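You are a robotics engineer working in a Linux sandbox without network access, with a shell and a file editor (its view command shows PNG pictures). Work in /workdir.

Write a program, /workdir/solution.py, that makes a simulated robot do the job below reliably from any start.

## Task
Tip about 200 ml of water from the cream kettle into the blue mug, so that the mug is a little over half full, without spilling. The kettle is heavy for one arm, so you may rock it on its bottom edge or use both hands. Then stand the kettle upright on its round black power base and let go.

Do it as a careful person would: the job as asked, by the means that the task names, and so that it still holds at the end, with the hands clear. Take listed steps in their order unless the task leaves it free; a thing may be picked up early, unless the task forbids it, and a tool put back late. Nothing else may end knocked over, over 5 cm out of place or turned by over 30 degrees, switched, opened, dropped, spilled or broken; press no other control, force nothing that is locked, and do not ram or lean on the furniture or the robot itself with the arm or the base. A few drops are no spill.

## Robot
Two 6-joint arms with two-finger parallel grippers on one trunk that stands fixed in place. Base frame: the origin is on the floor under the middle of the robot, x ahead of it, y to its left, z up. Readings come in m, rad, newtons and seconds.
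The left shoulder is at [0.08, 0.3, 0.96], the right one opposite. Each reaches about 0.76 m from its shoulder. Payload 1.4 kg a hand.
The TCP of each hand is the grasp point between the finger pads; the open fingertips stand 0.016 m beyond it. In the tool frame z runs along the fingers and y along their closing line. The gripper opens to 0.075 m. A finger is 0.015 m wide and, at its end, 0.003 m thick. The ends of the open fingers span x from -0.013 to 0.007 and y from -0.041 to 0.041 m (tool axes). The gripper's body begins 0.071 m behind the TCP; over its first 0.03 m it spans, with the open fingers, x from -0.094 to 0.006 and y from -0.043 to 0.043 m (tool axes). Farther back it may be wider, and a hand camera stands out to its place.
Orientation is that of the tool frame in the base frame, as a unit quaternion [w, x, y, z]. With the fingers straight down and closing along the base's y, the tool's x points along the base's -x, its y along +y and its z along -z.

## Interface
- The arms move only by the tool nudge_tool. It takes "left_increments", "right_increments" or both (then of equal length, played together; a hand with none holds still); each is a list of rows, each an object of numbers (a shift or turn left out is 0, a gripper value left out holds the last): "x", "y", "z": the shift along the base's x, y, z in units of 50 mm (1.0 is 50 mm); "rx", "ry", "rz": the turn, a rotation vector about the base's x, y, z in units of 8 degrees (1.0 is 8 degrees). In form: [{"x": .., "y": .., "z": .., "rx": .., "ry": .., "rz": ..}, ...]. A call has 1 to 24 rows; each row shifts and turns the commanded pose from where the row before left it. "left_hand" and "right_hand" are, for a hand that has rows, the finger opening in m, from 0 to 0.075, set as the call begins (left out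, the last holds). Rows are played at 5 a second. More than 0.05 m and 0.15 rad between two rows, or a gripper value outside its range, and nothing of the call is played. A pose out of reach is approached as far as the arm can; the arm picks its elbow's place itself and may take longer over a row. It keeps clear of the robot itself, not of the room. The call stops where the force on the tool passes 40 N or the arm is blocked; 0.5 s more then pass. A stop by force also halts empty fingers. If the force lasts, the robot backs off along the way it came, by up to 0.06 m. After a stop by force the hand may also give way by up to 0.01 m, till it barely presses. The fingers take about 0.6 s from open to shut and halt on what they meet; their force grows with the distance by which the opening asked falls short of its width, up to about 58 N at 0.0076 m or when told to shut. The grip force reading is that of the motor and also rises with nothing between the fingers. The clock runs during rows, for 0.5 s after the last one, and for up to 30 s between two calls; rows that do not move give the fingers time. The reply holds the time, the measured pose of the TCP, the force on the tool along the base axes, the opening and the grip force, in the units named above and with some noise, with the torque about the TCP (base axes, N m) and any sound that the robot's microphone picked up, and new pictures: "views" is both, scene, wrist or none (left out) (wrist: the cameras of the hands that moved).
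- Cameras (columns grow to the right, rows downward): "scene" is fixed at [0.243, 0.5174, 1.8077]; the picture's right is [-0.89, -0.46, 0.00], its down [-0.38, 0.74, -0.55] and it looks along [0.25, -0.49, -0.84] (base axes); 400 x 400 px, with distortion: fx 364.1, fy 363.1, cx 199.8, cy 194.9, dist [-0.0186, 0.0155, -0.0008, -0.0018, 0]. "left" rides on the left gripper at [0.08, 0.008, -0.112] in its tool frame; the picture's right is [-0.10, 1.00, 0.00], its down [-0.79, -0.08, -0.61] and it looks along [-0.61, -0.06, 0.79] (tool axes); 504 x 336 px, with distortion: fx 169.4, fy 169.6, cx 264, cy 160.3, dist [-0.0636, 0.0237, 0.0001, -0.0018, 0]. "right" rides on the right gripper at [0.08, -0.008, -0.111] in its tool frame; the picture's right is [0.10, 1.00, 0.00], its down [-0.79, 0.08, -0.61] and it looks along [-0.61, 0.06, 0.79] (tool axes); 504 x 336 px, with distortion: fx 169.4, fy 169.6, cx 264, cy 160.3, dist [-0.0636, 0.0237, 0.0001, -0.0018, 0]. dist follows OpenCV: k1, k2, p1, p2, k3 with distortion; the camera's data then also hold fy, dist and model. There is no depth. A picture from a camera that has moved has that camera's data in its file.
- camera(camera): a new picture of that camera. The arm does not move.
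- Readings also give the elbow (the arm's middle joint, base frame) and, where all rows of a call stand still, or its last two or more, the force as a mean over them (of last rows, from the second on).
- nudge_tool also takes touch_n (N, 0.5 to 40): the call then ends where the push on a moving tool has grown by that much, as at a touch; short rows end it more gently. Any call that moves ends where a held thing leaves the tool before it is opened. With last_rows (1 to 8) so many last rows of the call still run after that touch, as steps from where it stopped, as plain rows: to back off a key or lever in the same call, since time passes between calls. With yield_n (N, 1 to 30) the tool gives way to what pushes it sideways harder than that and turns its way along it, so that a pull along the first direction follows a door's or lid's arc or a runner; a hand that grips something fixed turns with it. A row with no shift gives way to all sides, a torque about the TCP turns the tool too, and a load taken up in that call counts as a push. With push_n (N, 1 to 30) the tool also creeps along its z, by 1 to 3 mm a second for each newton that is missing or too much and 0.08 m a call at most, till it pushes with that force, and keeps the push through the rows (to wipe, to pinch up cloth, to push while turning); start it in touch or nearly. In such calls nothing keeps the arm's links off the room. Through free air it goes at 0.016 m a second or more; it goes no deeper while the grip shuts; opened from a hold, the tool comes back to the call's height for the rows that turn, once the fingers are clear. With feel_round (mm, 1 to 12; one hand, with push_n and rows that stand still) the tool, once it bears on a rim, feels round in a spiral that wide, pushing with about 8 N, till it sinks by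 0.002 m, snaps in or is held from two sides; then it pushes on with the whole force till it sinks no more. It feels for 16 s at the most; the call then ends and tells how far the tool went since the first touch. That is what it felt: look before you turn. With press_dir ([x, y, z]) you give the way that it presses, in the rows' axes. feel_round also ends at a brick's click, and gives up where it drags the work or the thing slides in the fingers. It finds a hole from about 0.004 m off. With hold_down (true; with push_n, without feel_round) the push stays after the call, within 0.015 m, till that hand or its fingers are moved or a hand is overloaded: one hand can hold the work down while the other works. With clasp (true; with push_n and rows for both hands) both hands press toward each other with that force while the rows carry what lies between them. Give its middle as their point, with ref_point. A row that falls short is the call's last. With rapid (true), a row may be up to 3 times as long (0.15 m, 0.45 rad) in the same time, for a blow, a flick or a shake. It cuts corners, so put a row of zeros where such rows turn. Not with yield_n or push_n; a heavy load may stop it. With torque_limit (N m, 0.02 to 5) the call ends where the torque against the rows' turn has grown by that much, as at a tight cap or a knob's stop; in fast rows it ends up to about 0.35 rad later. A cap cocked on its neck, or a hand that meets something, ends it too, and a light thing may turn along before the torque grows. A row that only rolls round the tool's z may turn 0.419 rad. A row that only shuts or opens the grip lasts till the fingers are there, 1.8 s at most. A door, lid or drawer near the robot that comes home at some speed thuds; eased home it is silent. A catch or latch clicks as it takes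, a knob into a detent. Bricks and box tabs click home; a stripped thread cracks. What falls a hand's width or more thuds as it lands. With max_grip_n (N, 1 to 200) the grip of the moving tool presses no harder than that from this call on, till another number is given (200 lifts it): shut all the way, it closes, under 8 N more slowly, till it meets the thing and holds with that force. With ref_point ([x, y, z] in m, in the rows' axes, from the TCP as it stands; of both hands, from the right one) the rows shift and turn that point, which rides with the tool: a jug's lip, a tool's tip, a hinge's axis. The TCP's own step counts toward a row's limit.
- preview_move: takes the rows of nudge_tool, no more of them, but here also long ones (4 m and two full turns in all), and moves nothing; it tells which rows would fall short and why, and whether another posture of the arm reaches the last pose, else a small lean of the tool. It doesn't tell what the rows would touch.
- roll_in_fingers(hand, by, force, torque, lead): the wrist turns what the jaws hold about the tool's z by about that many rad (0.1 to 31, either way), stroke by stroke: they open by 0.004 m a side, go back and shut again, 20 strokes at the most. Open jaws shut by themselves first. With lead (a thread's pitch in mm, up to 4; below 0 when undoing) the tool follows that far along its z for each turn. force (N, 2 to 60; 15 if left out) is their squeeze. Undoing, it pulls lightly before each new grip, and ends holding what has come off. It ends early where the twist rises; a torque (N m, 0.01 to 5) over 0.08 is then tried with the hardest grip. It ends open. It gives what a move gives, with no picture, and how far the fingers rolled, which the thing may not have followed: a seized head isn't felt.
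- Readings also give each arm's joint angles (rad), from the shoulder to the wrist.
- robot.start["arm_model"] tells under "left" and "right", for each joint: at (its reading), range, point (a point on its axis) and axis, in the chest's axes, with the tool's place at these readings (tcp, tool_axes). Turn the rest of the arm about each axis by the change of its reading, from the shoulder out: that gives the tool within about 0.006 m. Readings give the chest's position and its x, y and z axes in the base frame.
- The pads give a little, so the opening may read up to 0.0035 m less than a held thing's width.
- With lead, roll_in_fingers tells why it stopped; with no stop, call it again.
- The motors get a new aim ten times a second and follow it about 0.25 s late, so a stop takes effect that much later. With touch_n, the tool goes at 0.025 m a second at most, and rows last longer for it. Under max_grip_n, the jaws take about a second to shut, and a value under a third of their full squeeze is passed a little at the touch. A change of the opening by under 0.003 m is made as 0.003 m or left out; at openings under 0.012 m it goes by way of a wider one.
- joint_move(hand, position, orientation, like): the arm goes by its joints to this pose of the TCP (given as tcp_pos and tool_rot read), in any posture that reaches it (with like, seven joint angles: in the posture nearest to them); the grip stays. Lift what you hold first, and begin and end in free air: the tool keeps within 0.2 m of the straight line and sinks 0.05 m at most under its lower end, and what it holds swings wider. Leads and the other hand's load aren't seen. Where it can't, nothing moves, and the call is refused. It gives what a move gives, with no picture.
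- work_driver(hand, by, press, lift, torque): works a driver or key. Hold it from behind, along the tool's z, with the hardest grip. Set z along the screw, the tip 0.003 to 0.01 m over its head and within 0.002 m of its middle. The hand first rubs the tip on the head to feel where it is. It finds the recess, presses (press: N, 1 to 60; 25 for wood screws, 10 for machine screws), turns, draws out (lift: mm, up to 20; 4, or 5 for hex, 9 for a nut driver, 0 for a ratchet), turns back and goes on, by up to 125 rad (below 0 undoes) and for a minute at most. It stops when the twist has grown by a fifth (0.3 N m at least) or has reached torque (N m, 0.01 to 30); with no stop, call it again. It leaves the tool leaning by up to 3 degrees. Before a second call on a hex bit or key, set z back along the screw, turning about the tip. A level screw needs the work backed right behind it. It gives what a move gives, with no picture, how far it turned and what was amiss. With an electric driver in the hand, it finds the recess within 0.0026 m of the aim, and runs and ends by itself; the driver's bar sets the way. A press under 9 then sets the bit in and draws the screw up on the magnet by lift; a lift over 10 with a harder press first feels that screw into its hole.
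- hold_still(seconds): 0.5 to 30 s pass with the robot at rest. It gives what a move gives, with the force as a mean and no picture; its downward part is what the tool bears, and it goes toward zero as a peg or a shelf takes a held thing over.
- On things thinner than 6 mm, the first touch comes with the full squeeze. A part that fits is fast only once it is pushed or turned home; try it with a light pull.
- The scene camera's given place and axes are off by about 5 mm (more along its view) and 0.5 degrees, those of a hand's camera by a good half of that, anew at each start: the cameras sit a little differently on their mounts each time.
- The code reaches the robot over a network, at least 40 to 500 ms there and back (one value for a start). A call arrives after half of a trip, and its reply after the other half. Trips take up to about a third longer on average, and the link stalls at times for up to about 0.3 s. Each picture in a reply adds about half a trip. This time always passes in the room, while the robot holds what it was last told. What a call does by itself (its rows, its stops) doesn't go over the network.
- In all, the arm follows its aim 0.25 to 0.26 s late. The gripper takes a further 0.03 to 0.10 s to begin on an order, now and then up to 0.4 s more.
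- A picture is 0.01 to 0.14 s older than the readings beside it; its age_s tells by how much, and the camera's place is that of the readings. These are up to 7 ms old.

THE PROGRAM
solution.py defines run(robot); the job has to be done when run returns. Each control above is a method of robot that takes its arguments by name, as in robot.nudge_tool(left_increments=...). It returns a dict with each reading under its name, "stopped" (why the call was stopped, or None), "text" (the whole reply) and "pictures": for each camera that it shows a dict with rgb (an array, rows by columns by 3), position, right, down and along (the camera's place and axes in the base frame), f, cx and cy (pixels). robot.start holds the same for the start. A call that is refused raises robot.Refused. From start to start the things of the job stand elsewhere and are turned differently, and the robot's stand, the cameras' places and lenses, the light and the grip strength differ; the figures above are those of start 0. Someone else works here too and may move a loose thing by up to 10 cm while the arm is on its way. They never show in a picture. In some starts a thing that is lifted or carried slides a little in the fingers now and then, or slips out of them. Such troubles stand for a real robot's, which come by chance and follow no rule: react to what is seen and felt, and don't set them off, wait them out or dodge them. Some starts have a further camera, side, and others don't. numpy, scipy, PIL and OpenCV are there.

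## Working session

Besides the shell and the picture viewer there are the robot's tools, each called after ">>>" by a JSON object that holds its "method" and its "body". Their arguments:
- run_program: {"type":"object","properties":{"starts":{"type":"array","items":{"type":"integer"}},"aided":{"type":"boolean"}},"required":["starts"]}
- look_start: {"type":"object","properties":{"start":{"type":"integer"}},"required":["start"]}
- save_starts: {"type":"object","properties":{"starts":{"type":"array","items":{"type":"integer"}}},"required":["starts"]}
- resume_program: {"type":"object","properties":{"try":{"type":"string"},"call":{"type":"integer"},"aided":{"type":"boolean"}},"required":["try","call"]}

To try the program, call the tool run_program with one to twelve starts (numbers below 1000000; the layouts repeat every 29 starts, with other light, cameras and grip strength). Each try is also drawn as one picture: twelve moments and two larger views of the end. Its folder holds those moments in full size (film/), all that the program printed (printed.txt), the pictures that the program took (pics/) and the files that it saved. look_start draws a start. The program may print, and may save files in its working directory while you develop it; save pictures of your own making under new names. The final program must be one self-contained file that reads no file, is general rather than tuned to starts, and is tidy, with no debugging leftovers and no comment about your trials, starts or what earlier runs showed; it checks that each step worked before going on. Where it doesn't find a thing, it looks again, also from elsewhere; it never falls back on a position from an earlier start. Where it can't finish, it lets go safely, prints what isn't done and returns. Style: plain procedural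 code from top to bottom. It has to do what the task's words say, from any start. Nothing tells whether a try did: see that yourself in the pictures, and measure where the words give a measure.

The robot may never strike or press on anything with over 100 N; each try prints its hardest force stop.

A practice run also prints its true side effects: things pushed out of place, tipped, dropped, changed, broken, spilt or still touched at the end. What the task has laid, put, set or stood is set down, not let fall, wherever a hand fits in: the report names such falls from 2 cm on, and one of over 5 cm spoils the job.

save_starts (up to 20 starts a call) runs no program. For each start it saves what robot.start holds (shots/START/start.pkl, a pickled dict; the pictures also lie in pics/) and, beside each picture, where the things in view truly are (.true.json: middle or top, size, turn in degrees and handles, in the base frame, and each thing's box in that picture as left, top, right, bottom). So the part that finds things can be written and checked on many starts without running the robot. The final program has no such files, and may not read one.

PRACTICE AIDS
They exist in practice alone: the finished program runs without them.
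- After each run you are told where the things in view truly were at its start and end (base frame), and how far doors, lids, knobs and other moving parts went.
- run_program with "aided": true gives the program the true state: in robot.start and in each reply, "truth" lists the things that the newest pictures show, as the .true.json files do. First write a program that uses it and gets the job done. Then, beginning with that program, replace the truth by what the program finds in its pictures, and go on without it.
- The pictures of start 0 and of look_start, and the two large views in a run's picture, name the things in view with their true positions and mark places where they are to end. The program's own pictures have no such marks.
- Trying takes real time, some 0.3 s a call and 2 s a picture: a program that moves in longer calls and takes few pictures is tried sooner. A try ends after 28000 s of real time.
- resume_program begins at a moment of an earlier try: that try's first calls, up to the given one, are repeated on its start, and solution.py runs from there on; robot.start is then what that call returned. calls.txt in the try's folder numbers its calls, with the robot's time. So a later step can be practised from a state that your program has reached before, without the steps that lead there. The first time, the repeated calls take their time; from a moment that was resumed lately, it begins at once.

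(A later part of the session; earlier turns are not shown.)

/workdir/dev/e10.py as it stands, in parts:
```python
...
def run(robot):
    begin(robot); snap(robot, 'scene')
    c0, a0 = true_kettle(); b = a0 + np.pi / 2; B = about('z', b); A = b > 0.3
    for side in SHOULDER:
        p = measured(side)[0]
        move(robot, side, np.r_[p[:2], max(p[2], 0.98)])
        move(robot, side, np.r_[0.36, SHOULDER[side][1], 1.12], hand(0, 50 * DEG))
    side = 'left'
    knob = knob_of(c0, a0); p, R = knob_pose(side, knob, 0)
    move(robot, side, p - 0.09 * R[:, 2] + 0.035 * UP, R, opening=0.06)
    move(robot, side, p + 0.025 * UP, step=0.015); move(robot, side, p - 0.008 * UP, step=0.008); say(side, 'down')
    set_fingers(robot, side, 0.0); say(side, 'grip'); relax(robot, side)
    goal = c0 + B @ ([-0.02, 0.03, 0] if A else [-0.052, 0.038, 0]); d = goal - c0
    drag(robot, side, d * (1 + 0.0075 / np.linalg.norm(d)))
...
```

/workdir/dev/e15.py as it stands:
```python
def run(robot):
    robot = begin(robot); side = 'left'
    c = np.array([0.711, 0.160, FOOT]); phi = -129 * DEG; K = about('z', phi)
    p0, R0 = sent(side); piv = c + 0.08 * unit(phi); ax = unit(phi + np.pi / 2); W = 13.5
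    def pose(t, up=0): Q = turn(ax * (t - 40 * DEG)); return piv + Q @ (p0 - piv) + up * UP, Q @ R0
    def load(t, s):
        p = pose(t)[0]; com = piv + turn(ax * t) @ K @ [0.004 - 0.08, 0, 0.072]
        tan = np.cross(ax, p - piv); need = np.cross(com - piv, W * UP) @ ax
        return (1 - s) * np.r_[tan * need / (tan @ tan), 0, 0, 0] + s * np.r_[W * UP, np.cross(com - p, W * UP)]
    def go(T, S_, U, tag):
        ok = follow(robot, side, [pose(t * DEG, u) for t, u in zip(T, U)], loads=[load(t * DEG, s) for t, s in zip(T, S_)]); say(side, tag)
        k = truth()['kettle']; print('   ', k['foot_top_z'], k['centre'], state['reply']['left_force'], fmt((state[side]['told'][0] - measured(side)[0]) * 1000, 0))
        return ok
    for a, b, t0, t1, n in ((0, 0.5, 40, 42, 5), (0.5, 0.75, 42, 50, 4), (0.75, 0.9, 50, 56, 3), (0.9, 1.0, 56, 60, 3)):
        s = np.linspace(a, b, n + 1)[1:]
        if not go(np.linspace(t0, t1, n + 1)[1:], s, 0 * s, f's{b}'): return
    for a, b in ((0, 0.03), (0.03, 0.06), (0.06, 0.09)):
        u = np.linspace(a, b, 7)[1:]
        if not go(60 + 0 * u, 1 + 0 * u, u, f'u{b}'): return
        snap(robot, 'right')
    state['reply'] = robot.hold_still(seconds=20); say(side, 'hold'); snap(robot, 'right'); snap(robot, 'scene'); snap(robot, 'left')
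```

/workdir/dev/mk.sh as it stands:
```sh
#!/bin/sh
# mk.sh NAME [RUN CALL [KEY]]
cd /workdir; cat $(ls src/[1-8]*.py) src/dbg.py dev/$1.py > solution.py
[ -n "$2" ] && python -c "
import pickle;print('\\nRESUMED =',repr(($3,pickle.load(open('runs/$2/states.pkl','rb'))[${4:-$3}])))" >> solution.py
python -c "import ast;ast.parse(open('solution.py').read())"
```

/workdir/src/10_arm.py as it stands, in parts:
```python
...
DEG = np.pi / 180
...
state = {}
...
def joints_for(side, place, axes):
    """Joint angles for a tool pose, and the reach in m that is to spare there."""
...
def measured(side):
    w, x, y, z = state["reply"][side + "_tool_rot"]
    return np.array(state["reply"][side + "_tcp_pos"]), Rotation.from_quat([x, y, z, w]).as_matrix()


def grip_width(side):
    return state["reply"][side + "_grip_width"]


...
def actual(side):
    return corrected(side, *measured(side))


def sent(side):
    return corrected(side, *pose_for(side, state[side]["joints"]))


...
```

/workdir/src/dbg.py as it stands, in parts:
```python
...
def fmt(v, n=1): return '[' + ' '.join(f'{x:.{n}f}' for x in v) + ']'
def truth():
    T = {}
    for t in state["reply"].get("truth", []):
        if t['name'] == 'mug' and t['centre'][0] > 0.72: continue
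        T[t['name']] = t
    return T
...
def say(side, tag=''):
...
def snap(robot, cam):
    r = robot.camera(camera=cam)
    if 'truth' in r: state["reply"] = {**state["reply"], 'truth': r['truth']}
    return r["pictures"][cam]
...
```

>>> {"method": "resume_program", "body": {"try": "023_start6", "call": 45, "aided": true}}

```text
start 6: the program ran to its end; ended at 94 s after 4 calls; force stops 0; side effects: kettle tipped; kettle base was pushed out of place; kettle is still touched; picture: runs/025_start6/film.png
truly, at the start (base frame, m): kettle middle [0.76, 0.087, 0.974], turned -90.0 degrees; mug middle [0.382, 0.188, 0.907], turned 48.0 degrees; kettle base middle [0.76, 0.118, 0.871], turned -90.0 degrees; ukulele a string middle [0.394, -0.227, 0.929], slid to -0.0 (shut 0.0, open 0.003); ukulele e string middle [0.405, -0.227, 0.929], slid to -0.0 (shut 0.0, open 0.003); ukulele c string middle [0.417, -0.228, 0.929], slid to -0.0 (shut 0.0, open 0.003); ukulele a peg middle [0.362, -0.427, 0.898], turned to 0.0 degrees (shut -180.0, open 180.0); ukulele g string middle [0.428, -0.228, 0.929], slid to -0.0 (shut 0.0, open 0.003); ukulele e peg middle [0.36, -0.463, 0.898], turned to 0.0 degrees (shut -180.0, open 180.0); ukulele g peg middle [0.446, -0.43, 0.898], turned to -0.0 degrees (shut -180.0, open 180.0); cleaning sponge middle [0.56, 0.18, 0.875]; ukulele middle [0.41, -0.241, 0.894], turned 178.0 degrees; ukulele c peg middle [0.445, -0.466, 0.898], turned to -0.0 degrees (shut -180.0, open 180.0); foam windscreen middle [0.54, -0.43, 0.889]; bench tuner middle [0.56, -0.15, 0.87], turned -90.0 degrees; hand microphone middle [0.39, -0.629, 0.884], turned 95.0 degrees
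truly, at the end (base frame, m): kettle middle [0.644, 0.081, 1.016], turned 47.0 degrees; mug middle [0.382, 0.188, 0.907], turned 48.0 degrees; kettle base middle [0.712, 0.155, 0.871], turned -83.0 degrees; kettle lid middle [0.58, 0.004, 1.044], turned to -0.0 degrees (shut 0.0, open 82.0); kettle switch middle [0.768, 0.079, 0.996], turned to -0.0 degrees (shut 0.0, open 14.0); metronome rod middle [0.641, -0.13, 0.99], turned to -0.0 degrees (shut -30.0, open 30.0); ukulele middle [0.41, -0.241, 0.894], turned 178.0 degrees; metronome run knob middle [0.622, -0.1, 0.896], turned to 0.0 degrees (shut 0.0, open 90.0); bench tuner middle [0.56, -0.15, 0.87], turned -90.0 degrees; ukulele g string middle [0.428, -0.228, 0.929], slid to -0.0 (shut 0.0, open 0.003); ukulele c string middle [0.417, -0.228, 0.929], slid to -0.0 (shut 0.0, open 0.003); ukulele e string middle [0.405, -0.227, 0.929], slid to -0.0 (shut 0.0, open 0.003); ukulele a string middle [0.394, -0.227, 0.929], slid to -0.0 (shut 0.0, open 0.003); cleaning sponge middle [0.56, 0.18, 0.875]; metronome middle [0.678, -0.13, 0.965], turned -90.0 degrees; string packet middle [0.915, 0.07, 1.304], turned -90.0 degrees
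truly, parts that move: ukulele a string slides from 0 (shut) to 3 (open) mm: -0 at the start, -0 to -0 on the way, -0 at the end; ukulele e string slides from 0 (shut) to 3 (open) mm: -0 at the start, -0 to -0 on the way, -0 at the end; ukulele c string slides from 0 (shut) to 3 (open) mm: -0 at the start, -0 to -0 on the way, -0 at the end; ukulele a peg turns from -180 (shut) to 180 (open) degrees: 0 at the start, 0 to 0 on the way, 0 at the end; ukulele g string slides from 0 (shut) to 3 (open) mm: -0 at the start, -0 to -0 on the way, -0 at the end; ukulele e peg turns from -180 (shut) to 180 (open) degrees: 0 at the start, 0 to 0 on the way, 0 at the end; ukulele g peg turns from -180 (shut) to 180 (open) degrees: -0 at the start, -0 to -0 on the way, -0 at the end; ukulele c peg turns from -180 (shut) to 180 (open) degrees: -0 at the start, -0 to -0 on the way, -0 at the end
s0.5   89 l p=[0.714 0.159 1.099] ypr=[-47 -5 43] e=[4 4 -1] r=[-1 2 2] w=22.8 K[0.656 0.090] y51 t39 B[0.713 0.155] y-83 M[0.369 0.174] y48 z0.86 t0
    [0.872, 1.162] [0.676, 0.114, 1.017] [6.9, 0.0, -6.4] [-13 -5 59]
s0.75  91 l p=[0.693 0.133 1.112] ypr=[-48 -3 52] e=[3 3 3] r=[-0 1 2] w=22.8 K[0.643 0.074] y50 t48 B[0.713 0.155] y-83 M[0.369 0.174] y48 z0.86 t0
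    [0.872, 1.167] [0.663, 0.098, 1.02] [10.0, -1.1, -8.4] [-18 0 84]
s0.9   92 l p=[0.676 0.114 1.117] ypr=[-49 -1 58] e=[2 3 5] r=[0 1 1] w=22.8 K[0.630 0.065] y48 t55 B[0.713 0.155] y-83 M[0.369 0.174] y48 z0.86 t0
    [0.871, 1.166] [0.651, 0.088, 1.019] [15.1, -2.1, -9.7] [-22 1 102]
The left arm was stopped: stopped in row 3 (left hand): the arm was blocked; the commanded pose is now the measured one
s1.0   94 l p=[0.667 0.102 1.111] ypr=[-49 1 62] e=[0 0 0] r=[-0 -0 -0] w=22.8 K[0.623 0.058] y47 t59 B[0.712 0.155] y-83 M[0.369 0.174] y48 z0.86 t0
    [0.87, 1.163] [0.644, 0.081, 1.016] [-1.8, 0.4, -1.1] [0 0 0]
```

```bash
cd /workdir; grep -v '^   K' runs/007_start23/printed.txt | cut -c1-175 | head -14; for r in 005 006; do sed -n '/^def run/,$p' runs/${r}_start23/solution.py | cut -c1-160 | tail -7;  grep -v '^   K' runs/${r}_start23/printed.txt | cut -c1-175 | tail -7; done
```

```text
hold5      t=16.9 r p=[ 0.771  -0.1542  1.0222] ypr=[ 4.1  2.9 -3. ] err=[ -0.1  -1.  -60.2] rot=[-5.3  7.9  0.2] F=[-2.2, 0.3, -7.8] M=[-0.54, -0.78, -0.06] w=0.0225 g=59.0 q
back       t=18.6 r p=[ 0.7715 -0.1545  1.0187] ypr=[ 4.1  2.9 -2.9] err=[-3.5  2.5 -1.3] rot=[-3.1  2.7  1.1] F=[-0.6, 0.4, 1.7] M=[-0.48, -0.07, 0.31] w=0.0225 g=59.4 q=[ 14
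STOP stopped in row 5 (right hand): the arm was blocked; the commanded pose is now the measured one
f10        t=20.7 r p=[ 0.7701 -0.1539  1.0198] ypr=[ 4.   4.2 -3.3] err=[0. 0. 0.] rot=[0. 0. 0.] F=[-8.9, -1.8, -2.8] M=[-0.09, -0.66, 0.15] w=0.0225 g=58.9 q=[ 14.1  56.4  
back       t=21.9 r p=[ 0.7717 -0.1554  1.0182] ypr=[ 3.8  2.  -2.6] err=[-3.3  1.6 -1.8] rot=[-2.7  1.8  0.8] F=[-0.3, 1.2, 1.4] M=[-0.62, -0.03, 0.05] w=0.0225 g=58.9 q=[ 13
STOP stopped in row 5 (right hand): the arm was blocked; the commanded pose is now the measured one
f14        t=24.2 r p=[ 0.7678 -0.1549  1.0206] ypr=[ 3.5  4.8 -2.6] err=[0. 0. 0.] rot=[0. 0. 0.] F=[-14.0, -2.1, -5.6] M=[-0.14, -0.85, -0.03] w=0.0225 g=59.1 q=[ 14.2  55.8
back       t=25.4 r p=[ 0.7729 -0.1553  1.0174] ypr=[ 3.5  1.8 -1.6] err=[-2.1  1.7 -2.6] rot=[-1.7  1.7  0.5] F=[-0.3, 1.1, 1.9] M=[-0.68, 0.1, 0.0] w=0.0225 g=59.0 q=[ 13.9 
STOP stopped in row 6 (right hand): the arm was blocked; the commanded pose is now the measured one
f18        t=27.7 r p=[ 0.7692 -0.1543  1.0197] ypr=[ 3.1  5.6 -1.6] err=[0. 0. 0.] rot=[0. 0. 0.] F=[-11.1, -2.7, -3.0] M=[-0.48, -0.75, 0.08] w=0.0225 g=59.2 q=[ 14.2  56.5 
back       t=29.1 r p=[ 0.7728 -0.1551  1.0166] ypr=[ 3.5  1.9 -0.8] err=[-2.2  1.9 -3.4] rot=[-0.9  1.8  0.5] F=[-2.2, 0.8, 1.5] M=[-0.66, -0.03, 0.03] w=0.0223 g=59.0 q=[ 13
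STOP stopped in row 7 (right hand): the arm was blocked; the commanded pose is now the measured one
f22        t=31.6 r p=[ 0.7631 -0.1604  1.0181] ypr=[2.5 8.1 0.1] err=[0. 0. 0.] rot=[0. 0. 0.] F=[-10.2, -1.8, -1.9] M=[-0.31, -0.56, 0.16] w=0.0223 g=59.2 q=[ 13.7  54.9  52
back       t=32.9 r p=[ 0.7772 -0.1555  1.0162] ypr=[ 3.4  1.  -0.5] err=[ 2.2  1.5 -3.8] rot=[-0.5  1.   0.4] F=[-4.0, 0.5, 0.9] M=[-0.74, 0.33, -0.01] w=0.0223 g=59.2 q=[ 13
    p,R=pose(b.r,h); com=np.array([0.767,-0.033,0.95])
    for f in list(range(4,27,2)):
        b.move(h,*loaded(h,p+[0,0,0.005],R,[0,0,f],com),step=0.01,hold=2); b.show(h,f'f={f}');kstate(b.r)
        z=truth(b.r)['kettle']['foot_top_z'][0]
        if z>0.89 or b.r['stopped']: break
    b.pic('side'); b.pic('right')
    r=robot.hold_still(seconds=5); b.r=r; b.show(h,'hold');kstate(r)
f=4        t=14.6 r p=[ 0.7707 -0.1538  1.0216] ypr=[ 4.   3.2 -3. ] err=[ -1.   -0.2 -48.9] rot=[-4.3  6.9  0.1] F=[-4.3, -0.4, -7.0] M=[-0.43, -0.72, 0.01] w=0.0225 g=59.0 q
STOP stopped in row 5 (right hand): the arm was blocked; the commanded pose is now the measured one
f=6        t=16.7 r p=[ 0.7704 -0.1533  1.019 ] ypr=[ 4.3  3.8 -3.4] err=[  0.2  -0.4 -75.2] rot=[-6.8 10.1  0.3] F=[-1.9, -1.3, -1.4] M=[-0.01, -0.47, 0.24] w=0.0225 g=58.4 q
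hold       t=22.6 r p=[ 0.7704 -0.1532  1.0188] ypr=[ 4.1  3.8 -3.4] err=[  0.2  -0.3 -75.4] rot=[-6.8 10.1  0.2] F=[-0.8, -0.5, -0.8] M=[-0.03, -0.57, 0.04] w=0.0225 g=59.3 q
    for f in list(range(1,27,1)):
        P=b.line(h,*loaded(h,p+[0,0,0.005],R,[0,0,f],com),n=2)
        b.play({h:P+[P[-1]]}); b.show(h,f'f={f}');kstate(b.r)
        z=truth(b.r)['kettle']['foot_top_z'][0]
        if z>0.89 or b.r['stopped']: break
    b.pic('side'); b.pic('right')
    r=robot.hold_still(seconds=5); b.r=r; b.show(h,'hold');kstate(r)
f=2        t=14.8 r p=[ 0.7711 -0.1542  1.0205] ypr=[ 4.2  2.9 -3.2] err=[ -1.1   0.4 -26.4] rot=[-2.6  3.9  0.4] F=[-7.1, -1.3, -4.7] M=[-0.27, -0.78, -0.02] w=0.0225 g=59.1 
f=3        t=16.0 r p=[ 0.7709 -0.1542  1.0212] ypr=[ 4.2  3.2 -3.2] err=[ -1.2  -0.1 -37.5] rot=[-3.6  5.5  0.4] F=[-9.3, -2.7, -6.3] M=[-0.29, -0.82, -0.09] w=0.0225 g=59.2 
f=4        t=17.2 r p=[ 0.7707 -0.1539  1.0217] ypr=[ 4.2  3.4 -3. ] err=[ -1.   -0.3 -48.8] rot=[-4.4  7.   0.4] F=[-1.1, 0.1, -5.8] M=[-0.39, -0.83, 0.04] w=0.0225 g=59.1 q=
f=5        t=18.4 r p=[ 0.7706 -0.1542  1.0222] ypr=[ 4.2  3.5 -3. ] err=[ -0.5  -1.  -60.2] rot=[-5.4  8.5  0.3] F=[-6.7, -1.3, -7.9] M=[-0.49, -0.82, -0.05] w=0.0225 g=58.2 
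STOP stopped in row 3 (right hand): the arm was blocked; the commanded pose is now the measured one
f=6        t=20.0 r p=[ 0.7702 -0.1537  1.0193] ypr=[ 4.2  4.3 -3.5] err=[ -0.   -0.8 -74.9] rot=[-6.9 10.6  0.2] F=[-1.2, -0.5, -0.6] M=[0.01, -0.46, 0.26] w=0.0225 g=58.8 q=
hold       t=25.9 r p=[ 0.7703 -0.1536  1.0192] ypr=[ 4.3  4.3 -3.4] err=[  0.1  -0.7 -75. ] rot=[-6.8 10.7  0.3] F=[-0.5, -1.0, -0.6] M=[-0.03, -0.55, 0.04] w=0.0225 g=58.7 q
```

```bash
cd /workdir; python - <<'E'
s=open('dev/e15.py').read()
s=s[:s.index('    for a, b, t0')]+'''    s = np.linspace(0, 1, 15)[1:]; u = np.linspace(0, 0.05, 7)[1:]
    if not go(np.r_[40 + 18 * s, 58 + 0 * u], np.r_[s, 1 + 0 * u], np.r_[0 * s, u], 'lift'): return
    state['reply'] = robot.hold_still(seconds=20); say(side, 'hold'); snap(robot, 'right'); snap(robot, 'scene'); snap(robot, 'left')
    if not go([58] * 3, [1] * 3, [0.05] * 3, 'still'): return
    h = 0.05
    for d in (0.05, -0.04, 0.035, -0.03, 0.025, -0.02, 0.015, -0.01):
        u = np.linspace(h, h + d, 5)[1:]; h += d
        if not go(58 + 0 * u, 1 + 0 * u, u, f'd{d}'): return
'''
s=s.replace("say(side, tag)\n","p = measured(side)[0]\n").replace("        ok = follow","        q = measured(side)[0]; ok = follow")
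s=s.replace("k = truth()['kettle']; print('   ', k['foot_top_z'], k['centre'],","k = truth()['kettle']; print(tag, 'moved', fmt((p - q) * 1000, 0), 'e', fmt((actual(side)[0] - sent(side)[0]) * 1000, 0), k['tilt'], k['yaw'], k['centre'], grip_width(side),")
open('dev/e15.py','w').write(s)
E
dev/mk.sh e15 023_start6 45 13
```

```text
(no output)
```

>>> {"method": "resume_program", "body": {"try": "023_start6", "call": 45, "aided": true}}

```text
start 6: the program ran to its end; ended at 93 s after 1 calls; force stops 0; side effects: kettle tipped; kettle base was pushed out of place; kettle is still touched; picture: runs/026_start6/film.png
truly, at the start (base frame, m): kettle middle [0.76, 0.087, 0.974], turned -90.0 degrees; mug middle [0.382, 0.188, 0.907], turned 48.0 degrees; kettle base middle [0.76, 0.118, 0.871], turned -90.0 degrees; ukulele a string middle [0.394, -0.227, 0.929], slid to -0.0 (shut 0.0, open 0.003); ukulele e string middle [0.405, -0.227, 0.929], slid to -0.0 (shut 0.0, open 0.003); ukulele c string middle [0.417, -0.228, 0.929], slid to -0.0 (shut 0.0, open 0.003); ukulele a peg middle [0.362, -0.427, 0.898], turned to 0.0 degrees (shut -180.0, open 180.0); ukulele g string middle [0.428, -0.228, 0.929], slid to -0.0 (shut 0.0, open 0.003); ukulele e peg middle [0.36, -0.463, 0.898], turned to 0.0 degrees (shut -180.0, open 180.0); ukulele g peg middle [0.446, -0.43, 0.898], turned to -0.0 degrees (shut -180.0, open 180.0); cleaning sponge middle [0.56, 0.18, 0.875]; ukulele middle [0.41, -0.241, 0.894], turned 178.0 degrees; ukulele c peg middle [0.445, -0.466, 0.898], turned to -0.0 degrees (shut -180.0, open 180.0); foam windscreen middle [0.54, -0.43, 0.889]; bench tuner middle [0.56, -0.15, 0.87], turned -90.0 degrees; hand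 microphone middle [0.39, -0.629, 0.884], turned 95.0 degrees
truly, at the end (base frame, m): kettle middle [0.644, 0.093, 1.019], turned 43.0 degrees; mug middle [0.382, 0.188, 0.907], turned 48.0 degrees; kettle base middle [0.712, 0.155, 0.872], turned -83.0 degrees; kettle lid middle [0.582, 0.016, 1.053], turned to -0.0 degrees (shut 0.0, open 82.0); kettle switch middle [0.765, 0.091, 0.987], turned to -0.0 degrees (shut 0.0, open 14.0); metronome rod middle [0.641, -0.13, 0.99], turned to -0.0 degrees (shut -30.0, open 30.0); ukulele middle [0.41, -0.241, 0.894], turned 178.0 degrees; metronome run knob middle [0.622, -0.1, 0.896], turned to 0.0 degrees (shut 0.0, open 90.0); bench tuner middle [0.56, -0.15, 0.87], turned -90.0 degrees; ukulele g string middle [0.428, -0.228, 0.929], slid to -0.0 (shut 0.0, open 0.003); ukulele c string middle [0.417, -0.228, 0.929], slid to -0.0 (shut 0.0, open 0.003); ukulele e string middle [0.405, -0.227, 0.929], slid to -0.0 (shut 0.0, open 0.003); cleaning sponge middle [0.56, 0.18, 0.875]; ukulele a string middle [0.394, -0.227, 0.929], slid to -0.0 (shut 0.0, open 0.003); metronome tempo knob middle [0.622, -0.16, 0.896], turned to 135.0 degrees (shut 0.0, open 270.0); metronome middle [0.678, -0.13, 0.965], turned -90.0 degrees
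truly, parts that move: ukulele a string slides from 0 (shut) to 3 (open) mm: -0 at the start, -0 to -0 on the way, -0 at the end; ukulele e string slides from 0 (shut) to 3 (open) mm: -0 at the start, -0 to -0 on the way, -0 at the end; ukulele c string slides from 0 (shut) to 3 (open) mm: -0 at the start, -0 to -0 on the way, -0 at the end; ukulele a peg turns from -180 (shut) to 180 (open) degrees: 0 at the start, 0 to 0 on the way, 0 at the end; ukulele g string slides from 0 (shut) to 3 (open) mm: -0 at the start, -0 to -0 on the way, -0 at the end; ukulele e peg turns from -180 (shut) to 180 (open) degrees: 0 at the start, 0 to 0 on the way, 0 at the end; ukulele g peg turns from -180 (shut) to 180 (open) degrees: -0 at the start, -0 to -0 on the way, -0 at the end; ukulele c peg turns from -180 (shut) to 180 (open) degrees: -0 at the start, -0 to -0 on the way, -0 at the end
The left arm was stopped: stopped in row 20 (left hand): the arm was blocked; the commanded pose is now the measured one
lift moved [-46 -56 25] e [0 -0 0] 55 43.0 [0.644, 0.093, 1.019] 0.0228 [-8.1, 1.8, -6.2] [0 0 0]
```

```bash
cd /workdir; python - <<'E'
s=open('dev/e15.py').read()
s=s[:s.index('    s = np.linspace(0, 1, 15)')]+'''    for top in (0.9, 1.0, 1.1, 1.25, 1.4):
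        s = np.linspace(0, 1, 15)[1:]
        ok = go(40 + 18 * s, top * s, 0 * s, f'top{top}'); print('   q', fmt((joints_for(side, *state[side]['told'])[0] - joints_for(side, *measured(side))[0]) / DEG))
        if ok: ok = go([58] * 3, [top] * 3, [0] * 3, 'still')
        s = s[::-1]; go(40 + 18 * s, top * s * ok, 0 * s, 'back')
'''
open('dev/e15.py','w').write(s)
E
dev/mk.sh e15 023_start6 45 13
```

```text
(no output)
```

>>> {"method": "resume_program", "body": {"try": "023_start6", "call": 45, "aided": true}}

```text
start 6: the program ran to its end; ended at 125 s after 10 calls; force stops 0; side effects: kettle tipped; kettle base was pushed out of place; kettle is still touched; picture: runs/027_start6/film.png
truly, at the start (base frame, m): kettle middle [0.76, 0.087, 0.974], turned -90.0 degrees; mug middle [0.382, 0.188, 0.907], turned 48.0 degrees; kettle base middle [0.76, 0.118, 0.871], turned -90.0 degrees; ukulele a string middle [0.394, -0.227, 0.929], slid to -0.0 (shut 0.0, open 0.003); ukulele e string middle [0.405, -0.227, 0.929], slid to -0.0 (shut 0.0, open 0.003); ukulele c string middle [0.417, -0.228, 0.929], slid to -0.0 (shut 0.0, open 0.003); ukulele a peg middle [0.362, -0.427, 0.898], turned to 0.0 degrees (shut -180.0, open 180.0); ukulele g string middle [0.428, -0.228, 0.929], slid to -0.0 (shut 0.0, open 0.003); ukulele e peg middle [0.36, -0.463, 0.898], turned to 0.0 degrees (shut -180.0, open 180.0); ukulele g peg middle [0.446, -0.43, 0.898], turned to -0.0 degrees (shut -180.0, open 180.0); cleaning sponge middle [0.56, 0.18, 0.875]; ukulele middle [0.41, -0.241, 0.894], turned 178.0 degrees; ukulele c peg middle [0.445, -0.466, 0.898], turned to -0.0 degrees (shut -180.0, open 180.0); foam windscreen middle [0.54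, -0.43, 0.889]; bench tuner middle [0.56, -0.15, 0.87], turned -90.0 degrees; hand microphone middle [0.39, -0.629, 0.884], turned 95.0 degrees
truly, at the end (base frame, m): kettle middle [0.673, 0.118, 1.018], turned 50.0 degrees; mug middle [0.382, 0.188, 0.907], turned 48.0 degrees; kettle base middle [0.712, 0.155, 0.871], turned -84.0 degrees; kettle lid middle [0.627, 0.045, 1.077], turned to -0.0 degrees (shut 0.0, open 82.0); kettle switch middle [0.787, 0.12, 0.968], turned to -0.0 degrees (shut 0.0, open 14.0); metronome rod middle [0.641, -0.13, 0.99], turned to -0.0 degrees (shut -30.0, open 30.0); ukulele middle [0.41, -0.241, 0.894], turned 178.0 degrees; metronome run knob middle [0.622, -0.1, 0.896], turned to 0.0 degrees (shut 0.0, open 90.0); bench tuner middle [0.56, -0.15, 0.87], turned -90.0 degrees; ukulele g string middle [0.428, -0.228, 0.929], slid to -0.0 (shut 0.0, open 0.003); ukulele c string middle [0.417, -0.228, 0.929], slid to -0.0 (shut 0.0, open 0.003); ukulele e string middle [0.405, -0.227, 0.929], slid to -0.0 (shut 0.0, open 0.003); ukulele a string middle [0.394, -0.227, 0.929], slid to -0.0 (shut 0.0, open 0.003); metronome tempo knob middle [0.622, -0.16, 0.896], turned to 135.0 degrees (shut 0.0, open 270.0); cleaning sponge middle [0.56, 0.18, 0.875]; metronome middle [0.678, -0.13, 0.965], turned -90.0 degrees
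truly, parts that move: ukulele a string slides from 0 (shut) to 3 (open) mm: -0 at the start, -0 to -0 on the way, -0 at the end; ukulele e string slides from 0 (shut) to 3 (open) mm: -0 at the start, -0 to -0 on the way, -0 at the end; ukulele c string slides from 0 (shut) to 3 (open) mm: -0 at the start, -0 to -0 on the way, -0 at the end; ukulele a peg turns from -180 (shut) to 180 (open) degrees: 0 at the start, 0 to 0 on the way, 0 at the end; ukulele g string slides from 0 (shut) to 3 (open) mm: -0 at the start, -0 to -0 on the way, -0 at the end; ukulele e peg turns from -180 (shut) to 180 (open) degrees: 0 at the start, 0 to 0 on the way, 0 at the end; ukulele g peg turns from -180 (shut) to 180 (open) degrees: -0 at the start, -0 to -0 on the way, -0 at the end; ukulele c peg turns from -180 (shut) to 180 (open) degrees: -0 at the start, -0 to -0 on the way, -0 at the end
The left arm was stopped: stopped in row 14 (left hand): the arm was blocked; the commanded pose is now the measured one
top0.9 moved [-48 -63 25] e [0 -0 0] 57 48.0 [0.648, 0.084, 1.018] 0.0228 [-2.0, 0.7, -1.4] [0 0 0]
   q [0.0 0.0 0.0 0.0 0.0 0.0]
back moved [40 52 -13] e [1 3 -1] 40 50.0 [0.675, 0.117, 1.019] 0.0228 [-6.0, 0.4, -2.0] [0 -5 1]
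The left arm was stopped: stopped in row 14 (left hand): the arm was blocked; the commanded pose is now the measured one
top1.0 moved [-40 -52 12] e [0 -0 0] 57 48.0 [0.648, 0.084, 1.018] 0.0228 [-2.4, 0.6, -1.8] [0 0 0]
   q [0.0 0.0 0.0 0.0 0.0 0.0]
back moved [40 51 -12] e [1 2 -0] 40 50.0 [0.675, 0.117, 1.019] 0.0224 [-8.0, 1.0, -1.5] [0 -4 0]
The left arm was stopped: stopped in row 14 (left hand): the arm was blocked; the commanded pose is now the measured one
top1.1 moved [-40 -50 12] e [0 -0 0] 57 46.0 [0.646, 0.086, 1.018] 0.0228 [-2.8, 1.3, -1.9] [0 0 0]
   q [0.0 0.0 0.0 0.0 0.0 0.0]
back moved [39 50 -12] e [0 1 -1] 40 49.0 [0.672, 0.117, 1.018] 0.0224 [-6.7, 0.8, -0.7] [1 -3 1]
The left arm was stopped: stopped in row 14 (left hand): the arm was blocked; the commanded pose is now the measured one
top1.25 moved [-39 -51 12] e [0 -0 0] 57 45.0 [0.645, 0.086, 1.017] 0.0224 [-5.5, 0.5, -4.7] [0 0 0]
   q [0.0 0.0 0.0 0.0 0.0 0.0]
back moved [39 51 -12] e [1 1 -1] 41 49.0 [0.672, 0.118, 1.018] 0.0224 [-7.2, -0.2, -1.3] [0 -3 1]
The left arm was stopped: stopped in row 14 (left hand): the arm was blocked; the commanded pose is now the measured one
top1.4 moved [-43 -54 14] e [0 -0 0] 58 45.0 [0.641, 0.084, 1.019] 0.0228 [-7.5, 1.0, -6.1] [0 0 0]
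   q [0.0 0.0 0.0 0.0 0.0 0.0]
back moved [44 55 -14] e [2 1 -1] 41 50.0 [0.673, 0.118, 1.018] 0.0224 [-10.1, 0.5, -2.0] [-1 -4 1]
```

```bash
cd /workdir; python - <<'E'
s=open('dev/e15.py').read()
s=s.replace("def go(T, S_, U, tag):","def go(T, S_, U, tag, **o):").replace("for t, s in zip(T, S_)])","for t, s in zip(T, S_)], **o)")
s=s[:s.index('    for top in')]+'''    for top, up, o in ((0.8, 0, {}), (1.15, 0.12, {}), (1.15, 0.03, dict(torque_limit=5)), (1.15, 0.03, dict(rapid=True)), (1.15, 0.03, dict(yield_n=30)), (1.15, 0.03, dict(push_n=5, press_dir=[0, 0, 1]))):
        s = np.r_[np.linspace(0, 1, 13)[1:], [1] * 9]; u = np.r_[np.zeros(12), np.linspace(0, up, 7)[1:], [up] * 3]
        ok = go(40 + 16 * s, top * s, u, f'{top} {up} {o}', **o); print('   ', state['reply']['text'][:150].replace('\\n', ' ') if o else '')
        if ok: state['reply'] = robot.hold_still(seconds=2); say(side, 'hold')
        s = s[::-1]; go(40 + 16 * s, top * s * ok, u[::-1] * ok, 'back')
        if truth()['kettle']['tilt'] > 50: break
'''
open('dev/e16.py','w').write(s)
E
dev/mk.sh e16 023_start6 45 13
```

```text
(no output)
```

>>> {"method": "resume_program", "body": {"try": "023_start6", "call": 45, "aided": true}}

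```text
start 6: the program ran to its end; ended at 152 s after 12 calls; force stops 0; side effects: kettle tipped; kettle is still touched; picture: runs/028_start6/film.png
truly, at the start (base frame, m): kettle middle [0.76, 0.087, 0.974], turned -90.0 degrees; mug middle [0.382, 0.188, 0.907], turned 48.0 degrees; kettle base middle [0.76, 0.118, 0.871], turned -90.0 degrees; ukulele a string middle [0.394, -0.227, 0.929], slid to -0.0 (shut 0.0, open 0.003); ukulele e string middle [0.405, -0.227, 0.929], slid to -0.0 (shut 0.0, open 0.003); ukulele c string middle [0.417, -0.228, 0.929], slid to -0.0 (shut 0.0, open 0.003); ukulele a peg middle [0.362, -0.427, 0.898], turned to 0.0 degrees (shut -180.0, open 180.0); ukulele g string middle [0.428, -0.228, 0.929], slid to -0.0 (shut 0.0, open 0.003); ukulele e peg middle [0.36, -0.463, 0.898], turned to 0.0 degrees (shut -180.0, open 180.0); ukulele g peg middle [0.446, -0.43, 0.898], turned to -0.0 degrees (shut -180.0, open 180.0); cleaning sponge middle [0.56, 0.18, 0.875]; ukulele middle [0.41, -0.241, 0.894], turned 178.0 degrees; ukulele c peg middle [0.445, -0.466, 0.898], turned to -0.0 degrees (shut -180.0, open 180.0); foam windscreen middle [0.54, -0.43, 0.889]; bench tuner middle [0.56, -0.15, 0.87], turned -90.0 degrees; hand microphone middle [0.39, -0.629, 0.884], turned 95.0 degrees
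truly, at the end (base frame, m): kettle middle [0.687, 0.099, 1.002], turned 54.0 degrees; mug middle [0.382, 0.188, 0.907], turned 48.0 degrees; kettle base middle [0.758, 0.168, 0.871], turned -63.0 degrees; kettle lid middle [0.637, 0.031, 1.064], turned to -0.0 degrees (shut 0.0, open 82.0); kettle switch middle [0.803, 0.096, 0.957], turned to -0.0 degrees (shut 0.0, open 14.0); metronome rod middle [0.641, -0.13, 0.99], turned to -0.0 degrees (shut -30.0, open 30.0); ukulele middle [0.41, -0.241, 0.894], turned 178.0 degrees; metronome run knob middle [0.622, -0.1, 0.896], turned to 0.0 degrees (shut 0.0, open 90.0); bench tuner middle [0.56, -0.15, 0.87], turned -90.0 degrees; ukulele g string middle [0.428, -0.228, 0.929], slid to -0.0 (shut 0.0, open 0.003); ukulele c string middle [0.417, -0.228, 0.929], slid to -0.0 (shut 0.0, open 0.003); ukulele e string middle [0.405, -0.227, 0.929], slid to -0.0 (shut 0.0, open 0.003); ukulele a string middle [0.394, -0.227, 0.929], slid to -0.0 (shut 0.0, open 0.003); metronome tempo knob middle [0.622, -0.16, 0.896], turned to 135.0 degrees (shut 0.0, open 270.0); cleaning sponge middle [0.56, 0.18, 0.875]; metronome middle [0.678, -0.13, 0.965], turned -90.0 degrees
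truly, parts that move: ukulele a string slides from 0 (shut) to 3 (open) mm: -0 at the start, -0 to -0 on the way, -0 at the end; ukulele e string slides from 0 (shut) to 3 (open) mm: -0 at the start, -0 to -0 on the way, -0 at the end; ukulele c string slides from 0 (shut) to 3 (open) mm: -0 at the start, -0 to -0 on the way, -0 at the end; ukulele a peg turns from -180 (shut) to 180 (open) degrees: 0 at the start, 0 to 0 on the way, 0 at the end; ukulele g string slides from 0 (shut) to 3 (open) mm: -0 at the start, -0 to -0 on the way, -0 at the end; ukulele e peg turns from -180 (shut) to 180 (open) degrees: 0 at the start, 0 to 0 on the way, 0 at the end; ukulele g peg turns from -180 (shut) to 180 (open) degrees: -0 at the start, -0 to -0 on the way, -0 at the end; ukulele c peg turns from -180 (shut) to 180 (open) degrees: -0 at the start, -0 to -0 on the way, -0 at the end
 the commanded pose is now the measured one
1.15 0.12 {} moved [-40 -41 16] e [0 0 0] 46 33.0 [0.616, 0.095, 1.027] 0.0228 [2.3, 0.7, -11.8] [0 0 0]
    
back moved [51 16 -27] e [13 -22 -13] 38 50.0 [0.682, 0.085, 1.002] 0.0224 [-20.8, -0.5, -12.4] [-12 20 13]
The left arm was stopped: stopped in row 21 (left hand): the arm was blocked; the commanded pose is now the measured one
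1.15 0.03 {'torque_limit': 5} moved [1 -39 35] e [0 -0 0] 50 39.0 [0.681, 0.074, 1.027] 0.0224 [-16.3, 3.0, -21.1] [0 0 0]
    clock: 114.4 left_tcp_pos: [0.7156, 0.0948, 1.1271] left_tool_rot: [0.694, 0.565, 0.446, -0.022] left_force: [-16.3, 3.0, -21.1] left_mean force: [-13
The left arm was stopped: stopped in row 22 (left hand): the arm was blocked; the commanded pose is now the measured one
back moved [-12 49 -37] e [-0 0 0] 40 50.0 [0.672, 0.102, 1.002] 0.0224 [-5.4, 0.2, -4.8] [0 0 0]
The left arm was stopped: stopped in row 21 (left hand): the arm was blocked; the commanded pose is now the measured one
1.15 0.03 {'rapid': True} moved [-35 -29 9] e [0 -0 0] 50 43.0 [0.64, 0.091, 1.003] 0.0224 [-8.4, 0.9, -7.7] [0 0 0]
    clock: 125.4 left_tcp_pos: [0.6682, 0.1155, 1.0987] left_tool_rot: [0.678, 0.566, 0.469, 0.004] left_force: [-8.4, 0.9, -7.7] left_mean force: [-0.04,
back moved [31 28 -11] e [-2 -12 -18] 39 44.0 [0.66, 0.106, 1.001] 0.0224 [-10.0, 0.4, -4.1] [3 10 18]
The left arm was stopped: stopped in row 21 (left hand): the arm was blocked; the commanded pose is now the measured one
1.15 0.03 {'yield_n': 30} moved [-25 -35 10] e [0 0 0] 52 39.0 [0.64, 0.09, 1.002] 0.022 [-8.4, 2.4, -5.1] [0 0 0]
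    clock: 135.9 left_tcp_pos: [0.6741, 0.1085, 1.0973] left_tool_rot: [0.678, 0.573, 0.461, -0.005] left_force: [-8.4, 2.4, -5.1] left_mean force: [1.05,
back moved [28 34 -10] e [0 -13 -18] 40 44.0 [0.659, 0.106, 1.002] 0.022 [-9.1, 0.6, -4.9] [1 11 18]
The left arm was stopped: stopped in row 21 (left hand): the arm was blocked; the commanded pose is now the measured one
1.15 0.03 {'push_n': 5, 'press_dir': [0, 0, 1]} moved [0 -38 11] e [0 -0 -0] 47 33.0 [0.651, 0.089, 1.004] 0.022 [-1.6, 0.5, -15.8] [0 0 0]
    clock: 146.4 left_tcp_pos: [0.7025, 0.1044, 1.0987] left_tool_rot: [0.62, 0.575, 0.532, -0.053] left_force: [-1.6, 0.5, -15.8] left_mean force: [-21.2
The left arm was stopped: stopped in row 23 (left hand): the arm was blocked; the commanded pose is now the measured one
back moved [16 38 -8] e [0 0 0] 38 54.0 [0.687, 0.099, 1.002] 0.0216 [-4.6, 0.5, -1.1] [0 0 0]
```

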